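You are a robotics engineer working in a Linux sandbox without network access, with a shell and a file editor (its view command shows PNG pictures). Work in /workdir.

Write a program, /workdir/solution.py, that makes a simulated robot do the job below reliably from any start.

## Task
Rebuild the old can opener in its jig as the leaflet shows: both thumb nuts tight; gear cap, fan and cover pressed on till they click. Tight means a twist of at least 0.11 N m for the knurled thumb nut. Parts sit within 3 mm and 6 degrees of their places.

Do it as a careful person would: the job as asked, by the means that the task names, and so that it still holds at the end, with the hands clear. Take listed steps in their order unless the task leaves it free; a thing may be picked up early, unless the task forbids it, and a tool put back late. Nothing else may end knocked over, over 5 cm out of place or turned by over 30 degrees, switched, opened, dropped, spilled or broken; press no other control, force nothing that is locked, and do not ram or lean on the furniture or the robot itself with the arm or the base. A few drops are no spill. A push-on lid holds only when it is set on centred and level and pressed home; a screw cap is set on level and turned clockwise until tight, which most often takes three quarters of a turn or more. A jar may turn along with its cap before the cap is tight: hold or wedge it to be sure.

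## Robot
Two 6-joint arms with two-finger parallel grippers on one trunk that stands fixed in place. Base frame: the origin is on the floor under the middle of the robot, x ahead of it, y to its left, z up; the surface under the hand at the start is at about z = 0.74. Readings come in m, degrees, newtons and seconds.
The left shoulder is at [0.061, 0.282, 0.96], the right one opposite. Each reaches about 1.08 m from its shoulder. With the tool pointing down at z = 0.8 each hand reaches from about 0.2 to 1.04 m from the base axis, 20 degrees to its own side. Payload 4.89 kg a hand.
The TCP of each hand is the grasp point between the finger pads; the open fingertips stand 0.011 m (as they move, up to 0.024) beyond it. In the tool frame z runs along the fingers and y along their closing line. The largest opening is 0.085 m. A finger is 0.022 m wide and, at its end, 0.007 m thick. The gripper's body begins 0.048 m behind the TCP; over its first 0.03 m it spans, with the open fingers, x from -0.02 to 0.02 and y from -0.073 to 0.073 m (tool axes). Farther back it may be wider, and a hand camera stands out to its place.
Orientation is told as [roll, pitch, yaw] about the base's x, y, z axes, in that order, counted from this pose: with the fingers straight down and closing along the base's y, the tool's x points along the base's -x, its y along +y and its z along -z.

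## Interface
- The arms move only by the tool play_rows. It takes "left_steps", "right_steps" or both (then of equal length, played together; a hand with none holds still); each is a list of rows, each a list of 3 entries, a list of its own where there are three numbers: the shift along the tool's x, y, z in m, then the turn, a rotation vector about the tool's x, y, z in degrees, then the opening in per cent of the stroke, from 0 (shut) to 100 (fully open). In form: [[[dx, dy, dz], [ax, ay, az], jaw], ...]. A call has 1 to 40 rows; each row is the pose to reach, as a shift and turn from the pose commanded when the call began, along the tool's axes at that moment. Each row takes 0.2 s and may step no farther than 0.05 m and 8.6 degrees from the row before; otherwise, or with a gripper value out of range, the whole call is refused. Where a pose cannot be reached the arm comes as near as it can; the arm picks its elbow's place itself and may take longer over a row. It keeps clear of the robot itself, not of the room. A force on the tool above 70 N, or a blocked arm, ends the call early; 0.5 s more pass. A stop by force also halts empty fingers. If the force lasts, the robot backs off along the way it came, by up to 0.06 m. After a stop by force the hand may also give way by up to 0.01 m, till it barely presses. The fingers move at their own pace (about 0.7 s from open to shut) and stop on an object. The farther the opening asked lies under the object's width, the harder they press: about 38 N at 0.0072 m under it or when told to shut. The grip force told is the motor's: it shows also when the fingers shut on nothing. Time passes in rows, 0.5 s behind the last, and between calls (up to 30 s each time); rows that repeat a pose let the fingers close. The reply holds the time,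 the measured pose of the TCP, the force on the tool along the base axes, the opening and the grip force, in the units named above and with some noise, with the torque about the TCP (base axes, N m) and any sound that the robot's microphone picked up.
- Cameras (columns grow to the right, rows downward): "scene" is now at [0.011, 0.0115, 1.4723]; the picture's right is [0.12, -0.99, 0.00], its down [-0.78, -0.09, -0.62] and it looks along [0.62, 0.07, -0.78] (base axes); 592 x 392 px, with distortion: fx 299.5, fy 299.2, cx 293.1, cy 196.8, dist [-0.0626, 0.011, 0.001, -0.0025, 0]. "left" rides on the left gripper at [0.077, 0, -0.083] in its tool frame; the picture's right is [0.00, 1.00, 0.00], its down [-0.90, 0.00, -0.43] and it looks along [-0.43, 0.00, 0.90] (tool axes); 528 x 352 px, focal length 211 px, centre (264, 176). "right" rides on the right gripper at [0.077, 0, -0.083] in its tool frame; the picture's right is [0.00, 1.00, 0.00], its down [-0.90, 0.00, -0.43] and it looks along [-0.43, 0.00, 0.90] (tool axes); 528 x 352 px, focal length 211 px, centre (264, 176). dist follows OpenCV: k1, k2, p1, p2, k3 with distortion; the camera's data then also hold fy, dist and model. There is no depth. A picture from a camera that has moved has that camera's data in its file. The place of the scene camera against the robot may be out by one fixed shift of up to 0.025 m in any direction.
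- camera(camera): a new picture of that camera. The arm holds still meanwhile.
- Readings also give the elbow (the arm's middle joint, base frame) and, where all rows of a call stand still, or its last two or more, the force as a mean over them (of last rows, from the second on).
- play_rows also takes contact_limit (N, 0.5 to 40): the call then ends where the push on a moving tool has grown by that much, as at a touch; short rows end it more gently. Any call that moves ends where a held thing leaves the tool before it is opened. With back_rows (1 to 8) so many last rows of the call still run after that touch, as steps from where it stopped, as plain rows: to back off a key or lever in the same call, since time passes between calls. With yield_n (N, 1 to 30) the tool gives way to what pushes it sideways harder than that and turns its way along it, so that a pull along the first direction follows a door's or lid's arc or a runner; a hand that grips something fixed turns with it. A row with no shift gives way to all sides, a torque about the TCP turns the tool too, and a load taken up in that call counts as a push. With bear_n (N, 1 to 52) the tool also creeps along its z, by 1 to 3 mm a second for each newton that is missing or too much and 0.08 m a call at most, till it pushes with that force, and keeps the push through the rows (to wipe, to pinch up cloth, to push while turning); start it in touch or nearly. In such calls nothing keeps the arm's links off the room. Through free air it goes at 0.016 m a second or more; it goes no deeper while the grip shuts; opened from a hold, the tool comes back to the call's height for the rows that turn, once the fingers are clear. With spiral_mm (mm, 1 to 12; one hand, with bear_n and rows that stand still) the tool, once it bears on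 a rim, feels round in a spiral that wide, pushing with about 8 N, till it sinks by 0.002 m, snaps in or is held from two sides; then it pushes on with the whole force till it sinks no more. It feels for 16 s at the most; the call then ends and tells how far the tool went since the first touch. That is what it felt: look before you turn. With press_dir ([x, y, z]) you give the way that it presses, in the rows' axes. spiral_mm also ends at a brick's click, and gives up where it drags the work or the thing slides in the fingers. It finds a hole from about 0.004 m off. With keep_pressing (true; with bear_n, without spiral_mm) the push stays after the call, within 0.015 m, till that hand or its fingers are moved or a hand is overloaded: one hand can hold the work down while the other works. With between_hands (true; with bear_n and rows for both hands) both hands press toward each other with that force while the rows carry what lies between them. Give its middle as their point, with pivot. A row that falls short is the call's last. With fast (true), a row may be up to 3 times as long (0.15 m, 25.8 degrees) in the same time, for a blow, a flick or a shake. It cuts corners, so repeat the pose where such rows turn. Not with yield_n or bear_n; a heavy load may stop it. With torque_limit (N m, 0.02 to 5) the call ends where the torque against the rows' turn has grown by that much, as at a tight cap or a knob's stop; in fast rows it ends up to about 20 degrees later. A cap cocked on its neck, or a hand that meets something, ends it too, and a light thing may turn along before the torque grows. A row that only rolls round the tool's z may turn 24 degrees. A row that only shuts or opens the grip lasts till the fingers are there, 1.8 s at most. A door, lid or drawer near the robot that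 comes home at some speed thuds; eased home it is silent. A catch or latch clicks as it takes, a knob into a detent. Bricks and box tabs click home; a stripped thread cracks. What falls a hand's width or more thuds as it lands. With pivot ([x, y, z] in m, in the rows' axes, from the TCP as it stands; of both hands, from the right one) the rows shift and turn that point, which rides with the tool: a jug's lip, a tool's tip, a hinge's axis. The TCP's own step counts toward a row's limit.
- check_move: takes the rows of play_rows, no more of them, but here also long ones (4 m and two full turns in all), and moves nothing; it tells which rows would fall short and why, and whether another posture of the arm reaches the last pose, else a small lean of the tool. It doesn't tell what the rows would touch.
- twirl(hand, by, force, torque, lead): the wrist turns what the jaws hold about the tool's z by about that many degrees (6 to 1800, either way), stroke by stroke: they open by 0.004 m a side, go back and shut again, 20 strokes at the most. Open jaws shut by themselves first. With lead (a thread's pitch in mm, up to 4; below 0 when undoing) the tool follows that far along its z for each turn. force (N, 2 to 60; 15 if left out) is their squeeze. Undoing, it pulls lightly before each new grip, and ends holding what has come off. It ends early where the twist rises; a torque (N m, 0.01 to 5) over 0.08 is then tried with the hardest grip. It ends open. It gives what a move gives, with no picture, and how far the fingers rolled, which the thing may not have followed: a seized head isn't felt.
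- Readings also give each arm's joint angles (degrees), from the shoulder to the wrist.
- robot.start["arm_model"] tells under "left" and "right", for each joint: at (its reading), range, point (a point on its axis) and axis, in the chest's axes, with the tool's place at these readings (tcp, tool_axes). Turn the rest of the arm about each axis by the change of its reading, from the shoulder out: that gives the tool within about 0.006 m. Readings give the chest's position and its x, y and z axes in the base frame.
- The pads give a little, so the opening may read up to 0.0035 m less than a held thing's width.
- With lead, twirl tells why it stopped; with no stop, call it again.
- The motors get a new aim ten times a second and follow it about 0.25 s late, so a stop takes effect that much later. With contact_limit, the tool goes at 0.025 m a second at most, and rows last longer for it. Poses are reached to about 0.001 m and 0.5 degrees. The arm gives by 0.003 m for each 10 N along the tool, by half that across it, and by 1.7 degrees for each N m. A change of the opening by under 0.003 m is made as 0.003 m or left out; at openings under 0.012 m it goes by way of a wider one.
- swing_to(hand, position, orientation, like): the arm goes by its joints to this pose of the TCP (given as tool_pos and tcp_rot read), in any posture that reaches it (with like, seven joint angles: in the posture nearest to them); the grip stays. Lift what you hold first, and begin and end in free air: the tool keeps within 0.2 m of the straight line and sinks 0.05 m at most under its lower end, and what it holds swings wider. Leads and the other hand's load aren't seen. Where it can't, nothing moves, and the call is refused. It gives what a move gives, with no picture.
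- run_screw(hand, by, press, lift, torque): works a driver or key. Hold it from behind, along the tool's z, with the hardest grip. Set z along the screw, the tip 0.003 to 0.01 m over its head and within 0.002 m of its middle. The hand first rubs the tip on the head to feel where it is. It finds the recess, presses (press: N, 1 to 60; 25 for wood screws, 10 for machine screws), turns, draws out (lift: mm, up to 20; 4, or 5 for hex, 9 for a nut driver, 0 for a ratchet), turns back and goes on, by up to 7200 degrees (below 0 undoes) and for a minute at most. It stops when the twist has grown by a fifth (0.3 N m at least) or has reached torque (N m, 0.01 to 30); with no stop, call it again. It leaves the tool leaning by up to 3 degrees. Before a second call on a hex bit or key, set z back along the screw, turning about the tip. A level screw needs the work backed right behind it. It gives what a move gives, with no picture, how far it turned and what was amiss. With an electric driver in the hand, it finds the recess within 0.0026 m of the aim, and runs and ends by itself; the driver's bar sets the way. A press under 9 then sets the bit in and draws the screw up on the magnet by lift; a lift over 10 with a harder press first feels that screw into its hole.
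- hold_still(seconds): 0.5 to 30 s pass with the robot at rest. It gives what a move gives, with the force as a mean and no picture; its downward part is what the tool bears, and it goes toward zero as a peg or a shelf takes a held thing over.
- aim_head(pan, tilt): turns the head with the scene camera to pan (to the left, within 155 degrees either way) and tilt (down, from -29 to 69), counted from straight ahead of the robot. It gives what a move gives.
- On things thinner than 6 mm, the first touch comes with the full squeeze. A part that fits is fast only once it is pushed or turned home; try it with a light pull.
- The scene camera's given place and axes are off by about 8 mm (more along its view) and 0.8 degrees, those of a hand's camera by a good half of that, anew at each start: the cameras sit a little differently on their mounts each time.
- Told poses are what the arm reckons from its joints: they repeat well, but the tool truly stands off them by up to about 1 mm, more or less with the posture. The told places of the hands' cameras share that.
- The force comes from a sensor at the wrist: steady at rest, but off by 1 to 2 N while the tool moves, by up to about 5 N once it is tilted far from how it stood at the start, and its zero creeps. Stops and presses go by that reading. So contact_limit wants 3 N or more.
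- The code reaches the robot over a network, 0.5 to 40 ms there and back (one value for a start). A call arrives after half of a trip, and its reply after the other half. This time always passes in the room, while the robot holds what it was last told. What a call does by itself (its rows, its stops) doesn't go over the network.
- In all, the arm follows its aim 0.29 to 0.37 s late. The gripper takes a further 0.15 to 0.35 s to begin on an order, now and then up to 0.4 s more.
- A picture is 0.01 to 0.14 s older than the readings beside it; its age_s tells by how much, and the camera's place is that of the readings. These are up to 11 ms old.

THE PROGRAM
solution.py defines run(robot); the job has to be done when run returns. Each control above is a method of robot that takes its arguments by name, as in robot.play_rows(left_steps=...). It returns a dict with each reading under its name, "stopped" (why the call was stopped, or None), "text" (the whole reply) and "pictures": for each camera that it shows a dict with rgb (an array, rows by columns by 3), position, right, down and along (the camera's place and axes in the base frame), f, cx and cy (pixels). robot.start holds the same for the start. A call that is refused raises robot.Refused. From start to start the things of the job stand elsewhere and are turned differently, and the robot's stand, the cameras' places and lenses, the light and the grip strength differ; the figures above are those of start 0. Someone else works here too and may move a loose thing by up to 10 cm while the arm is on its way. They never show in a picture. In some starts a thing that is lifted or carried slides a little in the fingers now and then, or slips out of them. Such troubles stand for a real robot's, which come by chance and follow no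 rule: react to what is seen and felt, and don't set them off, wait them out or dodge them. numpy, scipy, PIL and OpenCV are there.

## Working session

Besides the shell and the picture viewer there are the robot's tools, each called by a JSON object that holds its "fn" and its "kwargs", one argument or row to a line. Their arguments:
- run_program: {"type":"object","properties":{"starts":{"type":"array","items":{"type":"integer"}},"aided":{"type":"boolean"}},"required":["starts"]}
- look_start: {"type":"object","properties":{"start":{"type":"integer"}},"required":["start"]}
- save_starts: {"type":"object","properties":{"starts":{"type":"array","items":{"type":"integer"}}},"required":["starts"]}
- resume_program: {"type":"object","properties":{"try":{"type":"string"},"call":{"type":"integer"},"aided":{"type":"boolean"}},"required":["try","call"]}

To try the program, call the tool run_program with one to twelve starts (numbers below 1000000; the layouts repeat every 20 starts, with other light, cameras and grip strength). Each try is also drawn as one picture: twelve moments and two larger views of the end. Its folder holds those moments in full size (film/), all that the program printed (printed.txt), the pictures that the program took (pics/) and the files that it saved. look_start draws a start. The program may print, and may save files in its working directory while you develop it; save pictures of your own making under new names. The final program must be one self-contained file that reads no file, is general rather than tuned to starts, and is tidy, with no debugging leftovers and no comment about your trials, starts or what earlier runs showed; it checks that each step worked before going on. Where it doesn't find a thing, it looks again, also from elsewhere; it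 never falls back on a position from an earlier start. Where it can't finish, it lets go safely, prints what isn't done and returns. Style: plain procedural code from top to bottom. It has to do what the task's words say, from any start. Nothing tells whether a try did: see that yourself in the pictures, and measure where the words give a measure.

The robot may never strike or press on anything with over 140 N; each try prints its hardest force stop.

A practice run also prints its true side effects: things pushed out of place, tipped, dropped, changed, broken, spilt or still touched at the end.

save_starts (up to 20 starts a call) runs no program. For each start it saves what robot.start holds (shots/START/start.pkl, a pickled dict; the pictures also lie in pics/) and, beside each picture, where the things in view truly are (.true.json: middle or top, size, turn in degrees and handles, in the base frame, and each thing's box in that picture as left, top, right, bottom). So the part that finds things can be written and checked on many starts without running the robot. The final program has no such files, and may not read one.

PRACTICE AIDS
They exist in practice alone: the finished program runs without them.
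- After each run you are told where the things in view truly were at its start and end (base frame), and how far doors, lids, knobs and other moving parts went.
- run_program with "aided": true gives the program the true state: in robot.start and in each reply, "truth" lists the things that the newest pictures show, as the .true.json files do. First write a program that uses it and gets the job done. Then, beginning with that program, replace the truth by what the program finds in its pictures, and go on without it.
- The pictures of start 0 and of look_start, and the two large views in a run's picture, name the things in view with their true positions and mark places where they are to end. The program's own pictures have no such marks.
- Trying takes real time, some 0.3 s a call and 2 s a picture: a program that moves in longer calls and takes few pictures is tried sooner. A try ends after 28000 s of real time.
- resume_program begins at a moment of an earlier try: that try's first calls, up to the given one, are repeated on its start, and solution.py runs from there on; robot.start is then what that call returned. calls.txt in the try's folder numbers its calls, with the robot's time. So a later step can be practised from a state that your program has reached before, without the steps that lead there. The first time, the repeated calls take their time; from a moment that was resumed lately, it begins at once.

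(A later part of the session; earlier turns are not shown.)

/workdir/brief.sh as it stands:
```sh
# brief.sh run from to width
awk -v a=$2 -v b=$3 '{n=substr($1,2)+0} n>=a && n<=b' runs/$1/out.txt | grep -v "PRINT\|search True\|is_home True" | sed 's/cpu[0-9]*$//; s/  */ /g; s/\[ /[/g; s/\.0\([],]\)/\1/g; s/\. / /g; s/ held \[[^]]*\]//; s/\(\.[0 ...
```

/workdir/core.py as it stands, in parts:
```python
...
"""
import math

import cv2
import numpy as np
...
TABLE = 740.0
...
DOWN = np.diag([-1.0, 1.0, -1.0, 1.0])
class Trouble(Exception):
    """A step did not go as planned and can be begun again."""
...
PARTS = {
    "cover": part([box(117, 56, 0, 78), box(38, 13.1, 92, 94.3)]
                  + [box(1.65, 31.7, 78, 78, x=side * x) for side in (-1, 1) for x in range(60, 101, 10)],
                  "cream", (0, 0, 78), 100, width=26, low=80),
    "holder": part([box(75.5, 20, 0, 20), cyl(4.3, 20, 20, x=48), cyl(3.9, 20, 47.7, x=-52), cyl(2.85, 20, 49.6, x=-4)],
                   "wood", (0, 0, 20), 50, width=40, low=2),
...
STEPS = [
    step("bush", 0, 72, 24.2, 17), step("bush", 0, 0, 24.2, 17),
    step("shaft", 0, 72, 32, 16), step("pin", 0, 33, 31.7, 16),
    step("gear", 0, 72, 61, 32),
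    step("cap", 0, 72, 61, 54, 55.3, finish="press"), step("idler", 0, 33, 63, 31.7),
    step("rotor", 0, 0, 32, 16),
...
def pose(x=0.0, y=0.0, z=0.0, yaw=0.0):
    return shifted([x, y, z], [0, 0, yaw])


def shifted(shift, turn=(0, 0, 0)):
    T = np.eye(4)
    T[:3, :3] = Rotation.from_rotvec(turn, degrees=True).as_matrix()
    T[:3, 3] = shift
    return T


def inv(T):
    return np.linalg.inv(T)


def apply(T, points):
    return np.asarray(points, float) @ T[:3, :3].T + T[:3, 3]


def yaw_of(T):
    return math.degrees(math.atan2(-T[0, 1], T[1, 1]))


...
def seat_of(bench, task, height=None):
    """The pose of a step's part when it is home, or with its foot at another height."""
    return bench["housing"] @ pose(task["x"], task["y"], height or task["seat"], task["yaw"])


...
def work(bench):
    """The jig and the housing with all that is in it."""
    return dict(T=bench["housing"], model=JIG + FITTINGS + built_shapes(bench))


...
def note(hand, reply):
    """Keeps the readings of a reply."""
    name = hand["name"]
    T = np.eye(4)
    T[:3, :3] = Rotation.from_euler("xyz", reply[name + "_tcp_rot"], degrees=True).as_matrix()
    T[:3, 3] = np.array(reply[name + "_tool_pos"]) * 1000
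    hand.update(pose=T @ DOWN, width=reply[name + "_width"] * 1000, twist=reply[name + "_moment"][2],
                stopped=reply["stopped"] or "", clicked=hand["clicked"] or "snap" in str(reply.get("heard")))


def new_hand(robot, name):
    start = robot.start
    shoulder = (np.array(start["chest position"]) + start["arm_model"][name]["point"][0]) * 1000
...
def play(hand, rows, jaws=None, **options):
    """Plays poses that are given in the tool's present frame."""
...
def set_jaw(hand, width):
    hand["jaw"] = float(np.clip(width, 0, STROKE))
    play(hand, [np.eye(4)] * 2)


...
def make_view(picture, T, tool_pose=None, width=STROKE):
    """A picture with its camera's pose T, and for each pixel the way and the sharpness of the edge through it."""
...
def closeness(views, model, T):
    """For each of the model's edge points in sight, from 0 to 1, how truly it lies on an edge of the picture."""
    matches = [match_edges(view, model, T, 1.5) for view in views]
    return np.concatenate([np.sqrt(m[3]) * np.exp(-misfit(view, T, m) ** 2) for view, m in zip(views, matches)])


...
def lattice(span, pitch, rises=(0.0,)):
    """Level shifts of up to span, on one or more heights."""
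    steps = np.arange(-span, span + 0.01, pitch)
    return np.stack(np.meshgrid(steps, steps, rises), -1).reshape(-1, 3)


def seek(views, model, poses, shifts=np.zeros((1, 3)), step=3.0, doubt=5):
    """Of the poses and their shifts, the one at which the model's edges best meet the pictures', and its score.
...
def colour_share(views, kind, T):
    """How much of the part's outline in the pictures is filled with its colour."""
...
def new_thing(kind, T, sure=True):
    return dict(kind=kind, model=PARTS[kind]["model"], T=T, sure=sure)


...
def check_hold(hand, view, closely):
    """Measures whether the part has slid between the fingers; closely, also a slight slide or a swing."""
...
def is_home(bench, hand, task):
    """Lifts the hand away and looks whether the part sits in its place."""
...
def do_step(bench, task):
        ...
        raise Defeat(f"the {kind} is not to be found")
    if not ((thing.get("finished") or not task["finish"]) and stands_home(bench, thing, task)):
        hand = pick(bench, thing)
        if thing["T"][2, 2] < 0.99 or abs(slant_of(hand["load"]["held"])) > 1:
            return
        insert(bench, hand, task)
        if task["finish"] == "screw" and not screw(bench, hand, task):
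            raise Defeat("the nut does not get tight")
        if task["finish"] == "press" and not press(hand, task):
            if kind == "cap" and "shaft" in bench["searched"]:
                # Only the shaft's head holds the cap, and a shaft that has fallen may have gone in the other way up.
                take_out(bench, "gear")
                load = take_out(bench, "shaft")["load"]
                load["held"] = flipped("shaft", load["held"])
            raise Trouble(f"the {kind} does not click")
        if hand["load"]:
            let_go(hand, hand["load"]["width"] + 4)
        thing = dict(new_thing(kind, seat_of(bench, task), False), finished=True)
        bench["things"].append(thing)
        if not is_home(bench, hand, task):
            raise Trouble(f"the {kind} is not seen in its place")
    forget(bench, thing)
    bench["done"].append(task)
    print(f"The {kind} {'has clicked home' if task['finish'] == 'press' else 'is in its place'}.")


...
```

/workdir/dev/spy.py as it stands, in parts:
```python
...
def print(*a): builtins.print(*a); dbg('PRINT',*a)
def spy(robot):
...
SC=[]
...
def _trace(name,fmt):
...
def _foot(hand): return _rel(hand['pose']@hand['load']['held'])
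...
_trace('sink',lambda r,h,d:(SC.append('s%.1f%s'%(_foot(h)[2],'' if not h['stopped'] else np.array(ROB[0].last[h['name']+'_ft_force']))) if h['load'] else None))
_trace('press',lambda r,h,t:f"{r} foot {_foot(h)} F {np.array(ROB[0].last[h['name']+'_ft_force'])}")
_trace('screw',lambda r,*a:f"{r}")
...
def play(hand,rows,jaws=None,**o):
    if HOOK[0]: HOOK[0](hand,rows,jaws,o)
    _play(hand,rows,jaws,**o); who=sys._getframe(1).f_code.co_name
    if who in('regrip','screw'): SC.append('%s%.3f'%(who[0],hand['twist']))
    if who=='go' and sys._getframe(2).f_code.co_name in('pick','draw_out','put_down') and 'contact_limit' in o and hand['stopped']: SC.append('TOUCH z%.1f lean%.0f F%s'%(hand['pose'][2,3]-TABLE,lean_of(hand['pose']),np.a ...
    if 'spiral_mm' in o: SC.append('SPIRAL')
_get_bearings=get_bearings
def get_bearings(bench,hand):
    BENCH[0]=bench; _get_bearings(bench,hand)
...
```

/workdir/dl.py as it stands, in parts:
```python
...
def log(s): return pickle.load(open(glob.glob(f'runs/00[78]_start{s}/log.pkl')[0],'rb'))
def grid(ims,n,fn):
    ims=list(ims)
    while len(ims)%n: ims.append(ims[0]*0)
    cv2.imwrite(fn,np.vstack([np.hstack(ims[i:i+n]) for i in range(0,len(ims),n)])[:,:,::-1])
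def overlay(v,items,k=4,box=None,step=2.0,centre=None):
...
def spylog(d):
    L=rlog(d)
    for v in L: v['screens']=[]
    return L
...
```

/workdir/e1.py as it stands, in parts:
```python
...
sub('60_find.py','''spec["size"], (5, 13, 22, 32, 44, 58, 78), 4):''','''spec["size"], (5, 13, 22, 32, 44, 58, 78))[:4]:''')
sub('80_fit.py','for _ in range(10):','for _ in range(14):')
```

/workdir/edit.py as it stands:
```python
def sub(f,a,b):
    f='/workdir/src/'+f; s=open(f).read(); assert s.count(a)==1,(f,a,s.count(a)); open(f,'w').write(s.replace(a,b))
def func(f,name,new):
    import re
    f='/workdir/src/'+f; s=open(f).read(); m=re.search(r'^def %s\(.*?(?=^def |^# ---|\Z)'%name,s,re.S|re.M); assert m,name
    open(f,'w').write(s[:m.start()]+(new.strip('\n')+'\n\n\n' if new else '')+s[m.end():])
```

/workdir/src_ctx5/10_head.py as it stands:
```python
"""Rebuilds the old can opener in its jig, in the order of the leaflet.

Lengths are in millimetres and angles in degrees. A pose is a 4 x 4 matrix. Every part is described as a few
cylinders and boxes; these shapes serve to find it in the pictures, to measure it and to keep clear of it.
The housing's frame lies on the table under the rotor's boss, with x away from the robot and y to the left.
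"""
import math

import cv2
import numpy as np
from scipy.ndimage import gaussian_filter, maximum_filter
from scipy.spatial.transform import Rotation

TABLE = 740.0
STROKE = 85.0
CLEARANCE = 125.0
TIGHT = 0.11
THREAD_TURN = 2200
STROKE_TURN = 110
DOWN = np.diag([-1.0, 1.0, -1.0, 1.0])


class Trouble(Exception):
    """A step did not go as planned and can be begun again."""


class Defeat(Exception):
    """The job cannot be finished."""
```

{"fn": "resume_program", "kwargs": {
  "try": "025_start40",
  "call": 416,
  "aided": true
}}

```text
start 40: the program ran to its end; ended at 1009 s after 24 calls; force stops 0; side effects: none; picture: runs/026_start40/film.png
truly, at the start (base frame, m): bronze bush middle [0.531, 0.192, 0.747], turned -29.0 degrees; bronze bush middle [0.734, 0.186, 0.747], turned -144.0 degrees; thick drive shaft middle [0.629, 0.287, 0.766], turned -89.0 degrees; thin idler pin middle [0.63, 0.239, 0.767], turned -89.0 degrees; large drive gear middle [0.51, 0.435, 0.749], turned -142.0 degrees; red idler gear middle [0.764, 0.02, 0.753], turned -6.0 degrees; motor rotor middle [0.501, -0.059, 0.782], turned -151.0 degrees; brass spacer middle [0.355, -0.057, 0.75], turned -99.0 degrees; brass spacer middle [0.723, -0.199, 0.75], turned 170.0 degrees; motor stator middle [0.759, -0.102, 0.755], turned -165.0 degrees; bearing bridge middle [0.683, -0.386, 0.744], turned 166.0 degrees; micro switch block middle [0.534, -0.196, 0.751], turned 165.0 degrees; iron foot weight middle [0.767, 0.091, 0.756], turned -115.0 degrees; gear retaining cap middle [0.489, 0.036, 0.745], turned 119.0 degrees; knurled thumb nut middle [0.768, -0.182, 0.745], turned 112.0 degrees; knurled thumb nut middle [0.585, -0.221, 0.745], turned -119.0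 degrees
truly, at the end (base frame, m): bronze bush middle [0.61, 0.001, 0.764], turned -30.0 degrees; bronze bush middle [0.61, 0.073, 0.764], turned 166.0 degrees; thick drive shaft middle [0.61, 0.073, 0.778], turned -90.0 degrees; large drive gear middle [0.61, 0.073, 0.781], turned -139.0 degrees; motor rotor middle [0.611, 0.001, 0.798], turned -150.0 degrees; brass spacer middle [0.58, 0.001, 0.784], turned -106.0 degrees; brass spacer middle [0.64, 0.001, 0.784], turned 164.0 degrees; motor stator middle [0.61, -0.017, 0.809], turned -89.0 degrees; bearing bridge middle [0.61, 0.0, 0.818], turned 90.0 degrees; micro switch block middle [0.61, -0.07, 0.767], turned -90.0 degrees; iron foot weight middle [0.611, -0.096, 0.772], turned -90.0 degrees; gear retaining cap middle [0.61, 0.073, 0.799], turned 119.0 degrees; knurled thumb nut middle [0.64, 0.001, 0.827], turned 90.0 degrees; knurled thumb nut middle [0.58, 0.001, 0.827], turned -148.0 degrees; blue cooling fan middle [0.611, 0.001, 0.837], turned -80.0 degrees; can opener cover middle [0.61, 0.001, 0.818], turned 91.0 degrees
rip_force: 0.0
right_joint angles: [-6.4, -8.7, 0.0, 116.2, 107.3, 89.7, -6.6]
right_elbow: [-0.003, -0.4061, 1.3799]
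left joints allow a turn about the tool's z of: [290.0, -50.0]
chest position: [0.0, -0.0001, 0.9602]
chest axes: [[1.0, 0.0, 0.0], [0.0, 1.0, 0.0], [0.0, 0.0, 1.0]]
head pan, tilt: [0.6, 52.1]
heard: pop
still None [610.2   1.7 880.9] [1.4, 0.5, -0.4] [-0.07, 0.19, 0.01] 30.4 None []
shut None [610.1   1.7 880.9] [1.1, 0.6, 0.4] [-0.07, 0.25, -0.01] 25.9 None []
up snap [610.3   1.7 880.9] [-3.3, -3.3, 28.1] [-0.15, 0.35, -0.47] 25.9 None []
up None [610.3   1.8 880.9] [-2.7, -4.1, 23.7] [-0.12, 0.27, -0.43] 25.9 None []
up None [610.4   1.8 880.9] [0.6, -4.9, 21.3] [-0.12, 0.28, -0.42] 25.9 None []
up None [610.4   1.8 880.9] [1.4, -5.0, 17.2] [-0.21, 0.23, -0.4] 25.9 None []
up None [610.4   1.8 880.9] [1.8, -5.6, 15.2] [-0.18, 0.2, -0.38] 25.9 None []
up None [610.4   1.8 880.9] [2.8, -6.0, 10.7] [-0.24, 0.15, -0.38] 25.9 None []
down None [610.4   1.8 881. ] [2.5, -5.8, -0.2] [0.06, 0.23, -0.25] 25.9 stopped in row 4 (left hand): the force on the tool changed by as much as was asked; the commanded pose now lies on the row's line, as far along as the tool got []
press10 None [610.4   1.8 881. ] [2.7, -6.2, 10.7] [-0.19, 0.12, -0.5] 25.9 None []
press23 None [610.4   1.8 881. ] [0.4, -4.3, 23.4] [-0.16, 0.29, -0.48] 25.9 None []
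press31 None [610.5   1.8 880.9] [-1.7, -3.1, 31.6] [-0.13, 0.33, -0.46] 25.9 None []
press40 None [610.5   2.1 878.5] [-2.8, -2.3, 35.9] [-0.09, 0.34, -0.33] 25.9 None []
up None [610.5   2.1 878.5] [-2.5, -3.0, 33.7] [-0.11, 0.29, -0.3] 25.9 None []
up None [610.6   2.1 878.5] [-1.4, -3.6, 29.3] [-0.12, 0.27, -0.29] 25.9 None []
up None [610.6   2.1 878.5] [-0.7, -4.4, 25.2] [-0.11, 0.21, -0.28] 25.9 None []
up None [610.6   2.1 878.5] [0.2, -5.0, 21.2] [-0.13, 0.17, -0.28] 25.9 None []
up None [610.6   2.1 878.5] [0.9, -5.4, 16.9] [-0.17, 0.12, -0.26] 25.9 None []
up None [610.6   2.1 878.5] [2.0, -6.4, 12.7] [-0.14, 0.08, -0.26] 25.9 None []
up None [610.6   2.1 878.5] [2.6, -6.6, 8.7] [-0.18, 0.02, -0.27] 25.9 None []
up None [610.6   2.1 878.5] [3.7, -7.4, 4.6] [-0.19, 0.02, -0.28] 25.9 None []
down None [610.6   2.1 878.5] [1.8, -5.7, -0.3] [0.04, -0.09, -0.26] 25.9 stopped in row 4 (left hand): the force on the tool changed by as much as was asked; the commanded pose now lies on the row's line, as far along as the tool got []
open None [610.6   2.  878.5] [1.3, 0.2, -0.5] [-0.04, 0.18, 0.02] 30.4 None []
```

```bash
cd /workdir && cat > solution.py <<'E'
import numpy as np
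def run(robot):
    def show(tag,r): print(tag,repr(r.get('heard')),np.round(np.array(r['left_tool_pos'])*1000,1),r['left_ft_force'],r['left_moment'],round(r['left_width']*1000,1),(r['stopped'] or '')[:40])
    def rows(z,jaw,n=3): return [[[0,0,z/1000],[0,0,0],jaw/.85]]*n
    show('ease',robot.play_rows(left_steps=rows(0,16,6),bear_n=2))
    show('open',robot.play_rows(left_steps=rows(0,30,2)))
    show('up3',robot.play_rows(left_steps=rows(-3,30,4)))
    show('dn3',robot.play_rows(left_steps=rows(3,30,4)))
    show('shut',robot.play_rows(left_steps=rows(0,16)))
    for f in(10,23,31): show('press%d'%f,robot.play_rows(left_steps=rows(0,16,6),bear_n=f))
    show('ease',robot.play_rows(left_steps=rows(0,16,6),bear_n=2))
    for k in range(5): show('up',robot.play_rows(left_steps=rows(-1,16,5)))
    show('dn',robot.play_rows(left_steps=rows(5,16,5)))
    show('open',robot.play_rows(left_steps=rows(0,30,2)))
E
```

```text
(no output)
```

{"fn": "resume_program", "kwargs": {
  "try": "025_start40",
  "call": 416
}}

```text
start 40: the program ran to its end; ended at 997 s after 16 calls; force stops 0; side effects: none; picture: runs/027_start40/film.png
truly, at the start (base frame, m): bronze bush middle [0.531, 0.192, 0.747], turned -29.0 degrees; bronze bush middle [0.734, 0.186, 0.747], turned -144.0 degrees; thick drive shaft middle [0.629, 0.287, 0.766], turned -89.0 degrees; thin idler pin middle [0.63, 0.239, 0.767], turned -89.0 degrees; large drive gear middle [0.51, 0.435, 0.749], turned -142.0 degrees; red idler gear middle [0.764, 0.02, 0.753], turned -6.0 degrees; motor rotor middle [0.501, -0.059, 0.782], turned -151.0 degrees; brass spacer middle [0.355, -0.057, 0.75], turned -99.0 degrees; brass spacer middle [0.723, -0.199, 0.75], turned 170.0 degrees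; motor stator middle [0.759, -0.102, 0.755], turned -165.0 degrees; bearing bridge middle [0.683, -0.386, 0.744], turned 166.0 degrees; micro switch block middle [0.534, -0.196, 0.751], turned 165.0 degrees; iron foot weight middle [0.767, 0.091, 0.756], turned -115.0 degrees; gear retaining cap middle [0.489, 0.036, 0.745], turned 119.0 degrees; knurled thumb nut middle [0.768, -0.182, 0.745], turned 112.0 degrees; knurled thumb nut middle [0.585, -0.221, 0.745], turned -119.0 degrees
truly, at the end (base frame, m): can opener cover middle [0.61, 0.001, 0.819], turned 91.0 degrees; can opener shell middle [0.61, 0.009, 0.794], turned -90.0 degrees; shaft holder middle [0.63, 0.235, 0.75], turned -89.0 degrees; knurled bonnet nut middle [0.55, -0.495, 0.748], turned -90.0 degrees; knurled bonnet nut middle [0.62, -0.495, 0.748], turned -90.0 degrees; blue cartridge middle [0.55, -0.565, 0.774], turned -90.0 degrees; can opener leaflet middle [0.921, -0.171, 0.873], turned -89.0 degrees; domed spout nut middle [0.7, -0.46, 0.753], turned -90.0 degrees; red cartridge middle [0.55, -0.62, 0.774], turned -90.0 degrees; acrylic knob middle [0.695, -0.53, 0.756], turned -90.0 degrees; cartridge holder middle [0.55, -0.62, 0.746], turned -90.0 degrees; rubber valve seat middle [0.63, -0.615, 0.746], turned -90.0 degrees; spray diverter middle [0.55, -0.675, 0.761], turned -90.0 degrees; acrylic knob middle [0.777, -0.53, 0.756], turned -90.0 degrees
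ease 'pop' [610.4   2.9 882.8] [2.5, -3.9, 2.1] [-0.17, 0.05, -0.35] 25.9 
open None [610.2   2.7 883. ] [1.4, 0.6, -0.7] [-0.1, 0.2, 0.0] 30.4 
up3 None [610.2   4.8 883. ] [1.5, 0.3, -0.3] [-0.06, 0.2, 0.01] 30.4 
dn3 None [610.    4.9 880.1] [1.2, 0.4, 0.1] [-0.06, 0.15, 0.01] 30.4 
shut None [610.    4.9 880.2] [1.5, 0.3, 0.4] [-0.06, 0.15, -0.08] 25.9 
press10 None [610.2   4.7 880.1] [0.0, 1.2, 8.4] [-0.02, 0.26, -0.12] 25.9 
press23 'snap' [610.3   4.3 879. ] [-0.7, 3.9, 22.6] [-0.03, 0.4, -0.31] 25.9 
press31 None [610.4   4.2 878.9] [-2.7, 5.0, 30.6] [0.0, 0.38, -0.31] 25.9 
ease None [610.2   4.3 878.9] [3.1, -1.5, 1.3] [-0.11, 0.11, -0.27] 25.9 
up None [610.1   4.4 878.9] [3.1, -1.5, 1.0] [-0.11, 0.07, -0.25] 25.9 
up None [610.2   4.4 878.9] [1.0, 1.0, -0.5] [-0.14, 0.01, -0.26] 25.9 
up None [610.2   4.3 879. ] [1.0, 0.9, -2.9] [-0.13, -0.01, -0.25] 25.9 
up None [610.1   4.2 879. ] [0.0, 0.1, -6.7] [-0.07, 0.0, -0.19] 25.9 
up 'pop' [609.6   4.8 882.9] [2.2, 0.3, -2.3] [0.02, 0.13, -0.07] 25.9 
dn None [609.9   4.8 880. ] [1.2, 0.4, 2.8] [-0.01, 0.12, -0.13] 25.9 
open None [610.    4.6 877.1] [1.3, 0.4, -0.4] [-0.05, 0.18, 0.01] 30.4
```

```bash
cd /workdir && cat > solution.py <<'E'
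import numpy as np
def run(robot):
    def show(tag,r): print(tag,repr(r.get('heard')),np.round(np.array(r['left_tool_pos'])*1000,1),r['left_ft_force'],r['left_moment'],round(r['left_width']*1000,1),(r['stopped'] or '')[:40])
    def rows(z,jaw,n=3): return [[[0,0,z/1000],[0,0,0],jaw/.85]]*n
    for k in range(8):
        r=robot.play_rows(left_steps=rows(-1.5,16,3)); show('up',r)
        if r['left_ft_force'][2]<5: break
    show('open',robot.play_rows(left_steps=rows(0,30,2)))
    show('up3',robot.play_rows(left_steps=rows(-3,30,4)))
E
```

```text
(no output)
```

{"fn": "resume_program", "kwargs": {
  "try": "025_start40",
  "call": 416
}}

```text
start 40: the program ran to its end; ended at 982 s after 10 calls; force stops 0; side effects: none; picture: runs/028_start40/film.png
truly, at the start (base frame, m): bronze bush middle [0.531, 0.192, 0.747], turned -29.0 degrees; bronze bush middle [0.734, 0.186, 0.747], turned -144.0 degrees; thick drive shaft middle [0.629, 0.287, 0.766], turned -89.0 degrees; thin idler pin middle [0.63, 0.239, 0.767], turned -89.0 degrees; large drive gear middle [0.51, 0.435, 0.749], turned -142.0 degrees; red idler gear middle [0.764, 0.02, 0.753], turned -6.0 degrees; motor rotor middle [0.501, -0.059, 0.782], turned -151.0 degrees; brass spacer middle [0.355, -0.057, 0.75], turned -99.0 degrees; brass spacer middle [0.723, -0.199, 0.75], turned 170.0 degrees; motor stator middle [0.759, -0.102, 0.755], turned -165.0 degrees; bearing bridge middle [0.683, -0.386, 0.744], turned 166.0 degrees; micro switch block middle [0.534, -0.196, 0.751], turned 165.0 degrees; iron foot weight middle [0.767, 0.091, 0.756], turned -115.0 degrees; gear retaining cap middle [0.489, 0.036, 0.745], turned 119.0 degrees; knurled thumb nut middle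 [0.768, -0.182, 0.745], turned 112.0 degrees; knurled thumb nut middle [0.585, -0.221, 0.745], turned -119.0 degrees
truly, at the end (base frame, m): can opener cover middle [0.61, 0.001, 0.817], turned 90.0 degrees; can opener shell middle [0.61, 0.009, 0.794], turned -90.0 degrees; shaft holder middle [0.63, 0.235, 0.75], turned -89.0 degrees; knurled bonnet nut middle [0.55, -0.495, 0.748], turned -90.0 degrees; knurled bonnet nut middle [0.62, -0.495, 0.748], turned -90.0 degrees; blue cartridge middle [0.55, -0.565, 0.774], turned -90.0 degrees; can opener leaflet middle [0.921, -0.171, 0.873], turned -89.0 degrees; domed spout nut middle [0.7, -0.46, 0.753], turned -90.0 degrees; red cartridge middle [0.55, -0.62, 0.774], turned -90.0 degrees; acrylic knob middle [0.695, -0.53, 0.756], turned -90.0 degrees; cartridge holder middle [0.55, -0.62, 0.746], turned -90.0 degrees; rubber valve seat middle [0.63, -0.615, 0.746], turned -90.0 degrees; spray diverter middle [0.55, -0.675, 0.761], turned -90.0 degrees; acrylic knob middle [0.777, -0.53, 0.756], turned -90.0 degrees
up None [610.2   1.7 880.9] [-2.4, -2.7, 26.2] [-0.14, 0.43, -0.37] 25.9 
up None [610.2   1.7 880.9] [-2.0, -3.1, 23.8] [-0.14, 0.42, -0.37] 25.9 
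up None [610.3   1.8 880.9] [-1.5, -3.6, 19.8] [-0.16, 0.31, -0.33] 25.9 
up None [610.3   1.8 880.9] [2.1, -4.5, 16.7] [-0.15, 0.35, -0.33] 25.9 
up None [610.3   1.8 880.9] [2.9, -5.1, 12.8] [-0.17, 0.28, -0.34] 25.9 
up None [610.3   1.8 880.9] [3.4, -5.5, 10.9] [-0.17, 0.28, -0.3] 25.9 
up None [610.3   1.8 880.9] [4.2, -5.9, 6.5] [-0.19, 0.2, -0.3] 25.9 
up None [610.3   1.8 880.9] [1.7, -6.0, 5.1] [-0.2, 0.16, -0.29] 25.9 
open 'pop' [610.2   1.9 880.9] [1.5, 0.4, -0.5] [-0.06, 0.2, 0.01] 30.4 
up3 None [610.    4.7 881. ] [1.6, 0.1, 0.1] [-0.02, 0.22, 0.01] 30.4
```

```bash
cd /workdir && python3 - <<'E'
from edit import *
sub('40_arm.py','''    hand.update(pose=T @ DOWN, width=reply[name + "_width"] * 1000, twist=reply[name + "_moment"][2],
                stopped=reply["stopped"] or "", clicked=hand["clicked"] or "snap" in str(reply.get("heard")))
''','''    hand.update(pose=T @ DOWN, width=reply[name + "_width"] * 1000, twist=reply[name + "_moment"][2],
                stopped=reply["stopped"] or "")
    # A catch snaps as it takes and pops as it comes undone.
    for sound in re.findall("snap|pop", str(reply.get("heard"))):
        hand["clicked"] = sound == "snap"
''')
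sub('10_head.py','import math\n','import math\nimport re\n')
func('80_fit.py','press','''
def press(hand):
    """Pushes the held part straight down, harder and harder; True if it clicks and stays so as the fingers open."""
    start, width = hand["pose"][:3, 3], hand["load"]["width"]
    for _ in range(3):
        for force in (10, 16, 23, 31, 40, 50):
            if not hand["clicked"]:
                drift = np.append((hand["pose"][:3, 3] - start)[:2], 0)
                play(hand, [shifted(-drift @ hand["pose"][:3, :3])] * 6, bear_n=force)
        if not hand["clicked"]:
            break
        set_jaw(hand, width + 4)
        if hand["clicked"]:
            hand["load"] = None
            break
        set_jaw(hand, width - 10)
    return hand["clicked"]
''')
sub('80_fit.py','not press(hand, task):','not press(hand):')
sub('80_fit.py','''        thing = dict(new_thing(kind, seat_of(bench, task), False), finished=True)
        bench["things"].append(thing)
        if not is_home(bench, hand, task):
            raise Trouble(f"the {kind} is not seen in its place")
''','''        thing = dict(new_thing(kind, seat_of(bench, task), False), finished=True)
        bench["things"].append(thing)
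        seen = is_home(bench, hand, task)
        thing["finished"] = hand["clicked"] or task["finish"] != "press"
        if not (seen and thing["finished"]):
            raise Trouble(f"the {kind} has not stayed in its place")
''')
s=open('dev/spy.py').read().replace('''_trace('press',lambda r,h,t:f"{r} foot {_foot(h)} F {np.array(ROB[0].last[h['name']+'_ft_force'])}")''','''_trace('press',lambda r,h:f"{r} z {h['pose'][2,3]-TABLE:.1f}")''')
s=s.replace("    if 'spiral_mm' in o: SC.append('SPIRAL')\n","    if 'spiral_mm' in o: SC.append('SPIRAL')\n    if who=='press': SC.append('F%s M%.2f'%(np.array(ROB[0].last[hand['name']+'_ft_force']).round(),hand['twist']))\n")
s=s.replace("_get_bearings=get_bearings","_check_hold=check_hold\ndef check_hold(hand,view,closely):\n    h=hand['load']['held'].copy(); _check_hold(hand,view,closely); d=hand['load']['held'][:3,3]-h[:3,3]\n    if np.linalg.norm(d)>1.5: SC.append('SLID%s'%d.round(1))\n_get_bearings=get_bearings")
open('dev/spy.py','w').write(s)
E
python3 mk.py dev/spy.py && python3 -c "import ast;ast.parse(open('solution.py').read())" && awk 'length>120' core.py | wc -l
```

```text
0
```

{"fn": "run_program", "kwargs": {
  "starts": [46,41,48,56],
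  "aided": true
}}

```text
start 46: the program ran to its end; ended at 1127 s after 563 calls; force stops 0; side effects: none; picture: runs/029_start46/film.png
truly, at the start (base frame, m): bronze bush middle [0.826, 0.115, 0.747], turned 107.0 degrees; bronze bush middle [0.508, 0.293, 0.747], turned -91.0 degrees; thick drive shaft middle [0.775, 0.387, 0.766], turned -80.0 degrees; thin idler pin middle [0.783, 0.339, 0.767], turned -80.0 degrees; large drive gear middle [0.551, 0.428, 0.749], turned -154.0 degrees; red idler gear middle [0.781, 0.535, 0.753], turned 124.0 degrees; motor rotor middle [0.599, 0.255, 0.782], turned -38.0 degrees; brass spacer middle [0.834, 0.021, 0.75], turned -151.0 degrees; motor stator middle [0.63, -0.135, 0.755], turned -98.0 degrees; bearing bridge middle [0.556, 0.075, 0.744], turned -141.0 degrees; micro switch block middle [0.804, -0.244, 0.751], turned -45.0 degrees; iron foot weight middle [0.834, 0.162, 0.756], turned -90.0 degrees; gear retaining cap middle [0.85, 0.201, 0.745], turned -121.0 degrees; knurled thumb nut middle [0.857, -0.096, 0.745], turned 100.0 degrees; knurled thumb nut middle [0.869, -0.042, 0.745], turned -131.0 degrees; blue cooling fan middle [0.764, -0.164, 0.746], turned 30.0 degrees
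truly, at the end (base frame, m): bronze bush middle [0.71, 0.172, 0.764], turned 57.0 degrees; bronze bush middle [0.71, 0.1, 0.764], turned -91.0 degrees; thick drive shaft middle [0.71, 0.172, 0.778], turned -16.0 degrees; thin idler pin middle [0.71, 0.133, 0.779], turned -81.0 degrees; large drive gear middle [0.511, 0.34, 0.749], turned -114.0 degrees; red idler gear middle [0.781, 0.535, 0.753], turned 124.0 degrees; motor rotor middle [0.599, 0.255, 0.782], turned -38.0 degrees; motor stator middle [0.63, -0.135, 0.755], turned -98.0 degrees; bearing bridge middle [0.556, 0.075, 0.744], turned -141.0 degrees; micro switch block middle [0.804, -0.244, 0.751], turned -45.0 degrees; iron foot weight middle [0.834, 0.162, 0.756], turned -90.0 degrees; gear retaining cap middle [0.511, 0.298, 0.745], turned 167.0 degrees; knurled thumb nut middle [0.857, -0.096, 0.745], turned 100.0 degrees; knurled thumb nut middle [0.869, -0.042, 0.745], turned -131.0 degrees; blue cooling fan middle [0.764, -0.164, 0.746], turned 30.0 degrees; can opener cover middle [0.931, 0.371, 0.787], turned 71.0 degrees
The bush is in its place.
The bush is in its place.
Trying again, as the shaft slipped out of the fingers.
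Trying again, as the shaft slipped out of the fingers.
Trying again, as the shaft slipped out of the fingers.
The shaft is in its place.
The pin is in its place.
The gear is in its place.
Trying again, as the shaft is not where it was.
Trying again, as there is no room to take the shaft.
Trying again, as there is no room to take the shaft.
Stopping, as the shaft is not to be found.
Not done: shaft, gear, cap, idler, rotor, spacer, spacer, stator, bridge, nut, nut, fan, switch, weight, cover.

start 41: the program ran to its end; ended at 871 s after 400 calls; force stops 0; side effects: none; picture: runs/029_start41/film.png
truly, at the start (base frame, m): bronze bush middle [0.369, 0.257, 0.747], turned -69.0 degrees; bronze bush middle [0.726, 0.163, 0.747], turned -37.0 degrees; thick drive shaft middle [0.597, 0.395, 0.766], turned -105.0 degrees; thin idler pin middle [0.584, 0.349, 0.767], turned -105.0 degrees; large drive gear middle [0.466, 0.239, 0.749], turned 156.0 degrees; red idler gear middle [0.461, 0.491, 0.753], turned -15.0 degrees; motor rotor middle [0.75, 0.381, 0.782], turned 29.0 degrees; brass spacer middle [0.629, -0.106, 0.75], turned 129.0 degrees; brass spacer middle [0.666, -0.298, 0.75], turned -63.0 degrees; motor stator middle [0.475, -0.19, 0.755], turned -2.0 degrees; bearing bridge middle [0.467, 0.085, 0.744], turned 171.0 degrees; micro switch block middle [0.537, -0.117, 0.751], turned -1.0 degrees; iron foot weight middle [0.719, -0.075, 0.756], turned 124.0 degrees; gear retaining cap middle [0.34, 0.311, 0.745], turned 45.0 degrees; knurled thumb nut middle [0.631, -0.191, 0.745], turned -127.0 degrees; knurled thumb nut middle [0.774, -0.195, 0.745], turned 9.0 degrees
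truly, at the end (base frame, m): can opener cover middle [0.61, 0.1, 0.818], turned -90.0 degrees; shaft holder middle [0.583, 0.345, 0.75], turned -105.0 degrees; knurled bonnet nut middle [0.55, -0.395, 0.748], turned -90.0 degrees; knurled bonnet nut middle [0.62, -0.395, 0.748], turned -90.0 degrees; blue cartridge middle [0.55, -0.465, 0.774], turned -90.0 degrees; domed spout nut middle [0.7, -0.36, 0.753], turned -90.0 degrees; red cartridge middle [0.55, -0.52, 0.774], turned -90.0 degrees; acrylic knob middle [0.695, -0.43, 0.756], turned -90.0 degrees; cartridge holder middle [0.55, -0.52, 0.746], turned -90.0 degrees; rubber valve seat middle [0.63, -0.515, 0.746], turned -90.0 degrees; can opener shell middle [0.61, 0.108, 0.794], turned -90.0 degrees; spray diverter middle [0.55, -0.575, 0.761], turned -90.0 degrees; acrylic knob middle [0.777, -0.43, 0.756], turned -90.0 degrees
The bush is in its place.
The bush is in its place.
The shaft is in its place.
The pin is in its place.
The gear is in its place.
The cap has clicked home.
The idler is in its place.
The rotor is in its place.
The spacer is in its place.
The spacer is in its place.
The stator is in its place.
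The bridge is in its place.
The nut has taken a twist of 0.17 N m.
The nut is in its place.
The nut has taken a twist of 0.19 N m.
The nut is in its place.
The fan has clicked home.
The switch is in its place.
The weight is in its place.
The cover has clicked home.
The can opener is rebuilt.

start 48: the program ran to its end; ended at 895 s after 402 calls; force stops 0; side effects: none; picture: runs/029_start48/film.png
truly, at the start (base frame, m): bronze bush middle [0.818, 0.036, 0.747], turned 174.0 degrees; bronze bush middle [0.551, 0.213, 0.747], turned -36.0 degrees; thick drive shaft middle [0.652, 0.315, 0.766], turned -90.0 degrees; thin idler pin middle [0.652, 0.267, 0.767], turned -90.0 degrees; large drive gear middle [0.729, 0.216, 0.749], turned 107.0 degrees; red idler gear middle [0.522, 0.361, 0.753], turned -176.0 degrees; motor rotor middle [0.664, 0.427, 0.782], turned 171.0 degrees; brass spacer middle [0.566, -0.154, 0.75], turned -33.0 degrees; brass spacer middle [0.65, -0.238, 0.75], turned -34.0 degrees; motor stator middle [0.611, -0.387, 0.755], turned 114.0 degrees; bearing bridge middle [0.838, -0.261, 0.744], turned -179.0 degrees; micro switch block middle [0.686, -0.44, 0.751], turned 170.0 degrees; iron foot weight middle [0.791, -0.105, 0.756], turned -41.0 degrees; knurled thumb nut middle [0.538, -0.233, 0.745], turned -79.0 degrees; knurled thumb nut middle [0.658, -0.278, 0.745], turned 153.0 degrees; blue cooling fan middle [0.731, -0.215, 0.746], turned 7.0 degrees
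truly, at the end (base frame, m): can opener cover middle [0.659, -0.001, 0.818], turned 90.0 degrees; shaft holder middle [0.652, 0.263, 0.75], turned -90.0 degrees; knurled bonnet nut middle [0.6, -0.495, 0.748], turned -90.0 degrees; blue cartridge middle [0.6, -0.565, 0.774], turned -90.0 degrees; knurled bonnet nut middle [0.67, -0.495, 0.748], turned -90.0 degrees; domed spout nut middle [0.75, -0.46, 0.753], turned -90.0 degrees; red cartridge middle [0.6, -0.62, 0.774], turned -90.0 degrees; cartridge holder middle [0.6, -0.62, 0.746], turned -90.0 degrees; acrylic knob middle [0.745, -0.53, 0.756], turned -90.0 degrees; rubber valve seat middle [0.68, -0.615, 0.746], turned -90.0 degrees; spray diverter middle [0.6, -0.675, 0.761], turned -90.0 degrees
The bush is in its place.
The bush is in its place.
The shaft is in its place.
The pin is in its place.
The gear is in its place.
The cap has clicked home.
The idler is in its place.
The rotor is in its place.
The spacer is in its place.
The spacer is in its place.
The stator is in its place.
The bridge is in its place.
The nut has taken a twist of 0.17 N m.
The nut is in its place.
The nut has taken a twist of 0.18 N m.
The nut is in its place.
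The fan has clicked home.
The switch is in its place.
The weight is in its place.
The cover has clicked home.
The can opener is rebuilt.

start 56: the program ran to its end; ended at 913 s after 409 calls; force stops 0; side effects: none; picture: runs/029_start56/film.png
truly, at the start (base frame, m): bronze bush middle [0.533, 0.237, 0.747], turned -68.0 degrees; bronze bush middle [0.469, 0.395, 0.747], turned 168.0 degrees; thick drive shaft middle [0.633, 0.354, 0.766], turned -89.0 degrees; thin idler pin middle [0.634, 0.306, 0.767], turned -89.0 degrees; large drive gear middle [0.356, 0.15, 0.749], turned -99.0 degrees; red idler gear middle [0.544, 0.331, 0.753], turned -33.0 degrees; motor rotor middle [0.769, 0.014, 0.782], turned 122.0 degrees; brass spacer middle [0.615, -0.149, 0.75], turned 130.0 degrees; brass spacer middle [0.589, -0.247, 0.75], turned 148.0 degrees; motor stator middle [0.418, -0.173, 0.755], turned -171.0 degrees; bearing bridge middle [0.513, -0.266, 0.744], turned -101.0 degrees; micro switch block middle [0.655, -0.26, 0.751], turned -61.0 degrees; iron foot weight middle [0.543, -0.15, 0.756], turned -174.0 degrees; gear retaining cap middle [0.436, 0.068, 0.745], turned 80.0 degrees; knurled thumb nut middle [0.738, -0.137, 0.745], turned -75.0 degrees; knurled thumb nut middle [0.481, 0.044, 0.745], turned -1.0 degrees
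truly, at the end (base frame, m): can opener cover middle [0.609, 0.049, 0.818], turned -90.0 degrees; shaft holder middle [0.634, 0.302, 0.75], turned -89.0 degrees; knurled bonnet nut middle [0.55, -0.445, 0.748], turned -90.0 degrees; knurled bonnet nut middle [0.62, -0.445, 0.748], turned -90.0 degrees; blue cartridge middle [0.55, -0.515, 0.774], turned -90.0 degrees; domed spout nut middle [0.7, -0.41, 0.753], turned -90.0 degrees; red cartridge middle [0.55, -0.57, 0.774], turned -90.0 degrees; acrylic knob middle [0.695, -0.48, 0.756], turned -90.0 degrees; cartridge holder middle [0.55, -0.57, 0.746], turned -90.0 degrees; rubber valve seat middle [0.63, -0.565, 0.746], turned -90.0 degrees; can opener shell middle [0.609, 0.057, 0.794], turned -90.0 degrees; spray diverter middle [0.55, -0.625, 0.761], turned -90.0 degrees; acrylic knob middle [0.777, -0.48, 0.756], turned -90.0 degrees
The bush is in its place.
The bush is in its place.
The shaft is in its place.
The pin is in its place.
The gear is in its place.
The cap has clicked home.
The idler is in its place.
The rotor is in its place.
The spacer is in its place.
The spacer is in its place.
The stator is in its place.
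The bridge is in its place.
The nut has taken a twist of 0.19 N m.
The nut is in its place.
The nut has taken a twist of 0.22 N m.
The nut is in its place.
The fan has clicked home.
The switch is in its place.
Trying again, as the weight slipped out of the fingers.
The weight is in its place.
Trying again, as the cover is not where it was.
The cover has clicked home.
The can opener is rebuilt.
```

```bash
cd /workdir && python3 audit.py 029_start41 029_start48 029_start56; sh brief.sh 029_start46 78 600 200 | grep -v "None TRUE \[\]" | head -70
```

```text
029_start41 18 shaft(0.3,0.1,t2,y0) | min {'m': 0.69, 'i': 0.6} p 0.59 spiral | clicks 3 
029_start48 18 stator(2.2,0.2,t0,y-0) | min {'m': 0.67, 'i': 0.67} p 0.62 spiral | clicks 3 
029_start56 18 shaft(1.0,0.1,t3,y0) | min {'m': 0.74, 'i': 0.56} p 0.61 spiral | clicks 3 
#79 t151 insert foot [0.2 0.1 17.0] w 18.0 H [709.9 100.7] 0.1 m0.7 s17.1[0.3 -0.6 1.5] 
#83 t157 === step 2 shaft
#89 t168 pick shaft left at [64.7 285.9 4 ] yaw -0 lean 0 w 8.0 p0.6 p0.6 
#90 t172 STOP play stopped in row 13 (left hand): the held thing left the tool; the commanded pose is now the measured one
#90 t172 HEARD thud
#90 t172 insert TROUBLE the shaft slipped out of the fingers 
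#96 t184 inspect shaft spot [25 159 25.] -> None TRUE [([11, 229, 4], 90)] 
#120 t217 inspect shaft spot [24 231 5.] -> [11 230 4.] tilt 90 TRUE [([11, 229, 4], 90)] 
#128 t230 pick shaft left at [34.9 233.5 3.9 ] yaw 6 lean -35 w 8.0 p0.7 p0.7 p0.6 
#129 t232 STOP play stopped in row 9 (left hand): the held thing left the tool; the commanded pose is now the measured one
#135 t245 inspect shaft spot [-5 229 25.] -> [14 222 4.] tilt 90 TRUE [([13, 222, 4], 90)] 
#147 t260 pick shaft left at [-4.4 227.4 3.9 ] yaw -15 lean 0 w 7.5 p0.7 p0.7 p0.7 p0.7 p0.7 
#150 t272 STOP play stopped in row 20 (left hand): the held thing left the tool; the commanded pose is now the measured one
#150 t272 put_down TROUBLE the shaft slipped out of the fingers 
#157 t288 inspect shaft spot [-199 199 25.] -> [-210 188 4.] tilt 90 TRUE [([-210, 188, 4], 90)] 
#163 t298 pick shaft left at [-191.4 206.2 3.9 ] yaw 44 lean -35 w 8.0 p0.7 p0.7 
#170 t320 put_down [-215.4 184.3 -3.6] up 1.0 s-3.7 
#177 t337 inspect shaft spot [-216 184 21.] -> [-216 184 22.] tilt 0 TRUE [] 
#183 t348 pick shaft left at [-215.5 184.6 0 ] yaw 2 lean 0 w 8.0 p0.6 p0.7 
#187 t359 insert foot [0.0 71.9 15.6] w 8.0 H [709.9 100.7 ] 0.1 m0.7 s15.6[-0.3 -1.5 0.7] 
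#191 t365 === step 3 pin
#197 t376 pick pin left at [72.9 238.9 4 ] yaw -0 lean 0 w 6.0 p0.6 p0.6 
#201 t387 insert foot [0.4 32.9 15.9 ] w 6.0 H [709.8 100.3 ] 0.1 m0.7 s15.9[-0.2 -0.3 1.1] 
#205 t393 === step 4 gear
#211 t403 pick gear left at [-159.2 327.9 0 ] yaw -0 lean 0 w 16.0 p0.8 p0.8 
#215 t414 insert foot [-0.2 72.4 32.0] w 16.0 H [710.1 100.1] 0.1 m0.7 s32.1[0 -0.2 0.9] 
#219 t420 === step 5 cap
#225 t431 pick cap left at [140.2 102.0 0 ] yaw 80 lean 0 w 16.0 p0.6 p0.7 
#229 t442 insert foot [-0.0 71.3 53.4 ] w 16.0 H [710.0 100.6] 0.1 m0.7 s53.4 
#235 t453 press False z 71.6 F[-0 -1 10.] M-0.0 F[-1 0 16.] M0.0 F[-1 0 21.] M0.0 F[-1 2 30.] M0.0 F[-3 1 40.] M0.0 F[-3 1 49.] M0.0 
#244 t476 put_down [-199.2 199.5 -2.3] up 1.0 s-2.3[-0.6 -1.1 0.8] 
#251 t488 pick gear left at [-0.9 71.7 32 ] yaw -40 lean 0 w 16.0 p0.8 p0.7 
#259 t510 put_down [-198.6 240.1 0.1 ] up 1.0 s0.1[-0.1 -0.8 0.1] 
#262 t516 pick TROUBLE the shaft is not where it was p0.37
#262 t516 === step 2 shaft
#268 t528 inspect shaft spot [0 72 41.] -> None TRUE [([0, 71, 38], 180)] 
#335 t642 inspect shaft spot [-66 -237 22.] -> None TRUE [([0, 71, 38], 180)] 
#341 t659 inspect shaft spot [-66 -207 22.] -> None TRUE [([0, 71, 38], 180)] 
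#378 t733 inspect shaft spot [84 6 5.] -> [70 7 7.] tilt 90 TRUE [([0, 71, 38], 180)] 
#378 t733 pick TROUBLE there is no room to take the shaft 
#384 t749 inspect shaft spot [73 7 7.] -> [70 7 6.] tilt 90 TRUE [([0, 71, 38], 180)] 
#384 t749 pick TROUBLE there is no room to take the shaft 
#390 t765 inspect shaft spot [74 7 6.] -> None TRUE [([0, 71, 38], 180)] 
#457 t879 inspect shaft spot [-66 -237 22.] -> None TRUE [([0, 71, 38], 180)] 
#463 t896 inspect shaft spot [-66 -207 22.] -> None TRUE [([0, 71, 38], 180)] 
#500 t972 inspect shaft spot [84 6 5.] -> None TRUE [([0, 71, 38], 180)] 
#506 t988 inspect shaft spot [-81 6 5.] -> None TRUE [([0, 71, 38], 180)] 
#513 t1008 inspect shaft spot [-153 -186 78.] -> None TRUE [([0, 71, 38], 180)] 
#519 t1025 inspect shaft spot [234 -72 58.] -> None TRUE [([0, 71, 38], 180)] 
#543 t1064 inspect shaft spot [84 -3 5.] -> None TRUE [([0, 71, 38], 180)] 
#549 t1080 inspect shaft spot [-111 -258 22.] -> None TRUE [([0, 71, 38], 180)] 
#555 t1099 inspect shaft spot [-87 -3 5.] -> None TRUE [([0, 71, 38], 180)] 
#562 t1118 inspect shaft spot [-117 135 78.] -> None TRUE [([0, 71, 38], 180)] 
#562 t1118 search False 
```

```bash
cd /workdir && cat > t32.py <<'E'
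from dl import *
L=spylog('029_start46'); m=PARTS['shaft']['model']; ims=[]
for v in L:
    if v['n'] in(190,191,261,262,264,266,268):
        T=v['H']@pose(0,72,16); v['screens']=[work(dict(housing=v['H'],done=STEPS[:2]))]
        print(v['n'],v['tag'],'%.2f'%seek([v],m,[T],lattice(3,.5),2.0)[1],apply(inv(v['H']),v['tool'][:3,3]),yaw_of(v['tool']).__round__(),v['width'])
        ims.append(overlay(v,[(m,T)],6,(300,360),step=4,centre=apply(T,[0,0,25])))
grid(ims,5,'v/a.png')
E
python3 t32.py
```

```text
191 is_home 0.44 [ 19.71  72.18 149.5 ] 0 85.3
262 pick 0.31 [ -0.05  72.79 149.7 ] -40 18.700000000000003
264 inspect 0.26 [  4.94  63.38 149.2 ] -65 85.3
266 inspect 0.43 [ 10.25  72.27 136.1 ] 0 85.3
268 inspect 0.68 [  3.67  80.68 136.  ] 65 85.3
```

View /workdir/v/a.png

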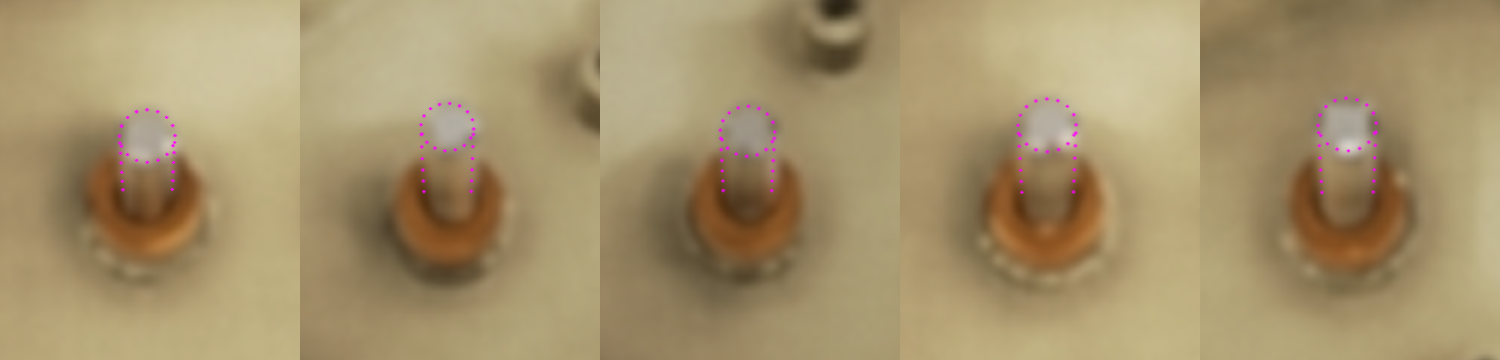

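```bash
cd /workdir && cat > t33.py <<'E'
from dl import *
from collections import defaultdict
P=defaultdict(list); A=defaultdict(list)
for d in sorted(glob.glob('runs/019_*')+glob.glob('runs/02[2-59]*')):
    if not os.path.exists(d+'/log.pkl'): continue
    for v in pickle.load(open(d+'/log.pkl','rb')):
        if v['tag']!='is_home': continue
        v={**v,**{k:x for k,x in make_view(dict(rgb=v['rgb'],f=1,cx=0,cy=0),v['T']).items() if k in('image','edges')}}
        n=v['step']
        for i,store in((n,P),(n+1,A)):
            if i>17: continue
            t=STEPS[i]; b=dict(housing=v['H'],done=STEPS[:i]); v['screens']=[work(b)]; m=PARTS[t['kind']]['model']
            T,s=seek([v],m,[seat_of(b,t)],lattice(3,.5),2.0)
            store[i].append((s,colour_share([v],t['kind'],T),closeness([v],m,T).mean()))
for i in range(18):
    p,a=np.array(P[i]),np.array(A[i] or [[0,0,0]]); print('%-7s'%STEPS[i]['kind'],'present',np.sort(p[:,0])[:3],'col',np.sort(p[:,1])[:2],'| absent',np.sort(a[:,0])[[len(a)//2,-2 if len(a)>1 else -1,-1]],'col %.2f'%a[:,1].max())
E
python3 t33.py
```

```text
bush    present [0.77 0.77 0.77] col [0.54 0.57] | absent [0 0 0] col 0.00
bush    present [0.69 0.72 0.72] col [0.6 0.6] | absent [0.76 0.79 0.82] col 0.06
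shaft   present [0.42 0.44 0.48] col [0.23 0.24] | absent [0.28 0.34 0.34] col 0.03
pin     present [0.37 0.72 0.73] col [0.   0.05] | absent [0.33 0.37 0.38] col 0.01
gear    present [0.6  0.71 0.73] col [0.29 0.39] | absent [0.34 0.37 0.38] col 0.33
cap     present [0.86 0.87 0.87] col [0.56 0.57] | absent [0.55 0.58 0.58] col 0.06
idler   present [0.71 0.72 0.72] col [0.55 0.62] | absent [0.29 0.34 0.36] col 0.00
rotor   present [0.67 0.67 0.67] col [0.3  0.37] | absent [0.22 0.25 0.26] col 0.10
spacer  present [0.61 0.64 0.64] col [0.43 0.44] | absent [0.38 0.54 0.57] col 0.29
spacer  present [0.61 0.63 0.66] col [0.43 0.44] | absent [0.57 0.66 0.68] col 0.16
stator  present [0.71 0.73 0.73] col [0.06 0.06] | absent [0.25 0.26 0.27] col 0.05
bridge  present [0.86 0.86 0.87] col [0.28 0.3 ] | absent [0.33 0.36 0.38] col 0.32
nut     present [0.67 0.7  0.7 ] col [0.41 0.42] | absent [0.51 0.56 0.58] col 0.10
nut     present [0.72 0.75 0.75] col [0.44 0.45] | absent [0.46 0.53 0.54] col 0.06
fan     present [0.71 0.74 0.76] col [0.46 0.54] | absent [0.42 0.44 0.46] col 0.04
switch  present [0.56 0.58 0.6 ] col [0.3 0.3] | absent [0.51 0.58 0.58] col 0.02
weight  present [0.82 0.86 0.86] col [0.35 0.47] | absent [0.67 0.73 0.82] col 0.01
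cover   present [0.87 0.88 0.88] col [0.28 0.38] | absent [0.18 0.37 0.41] col 0.12
```

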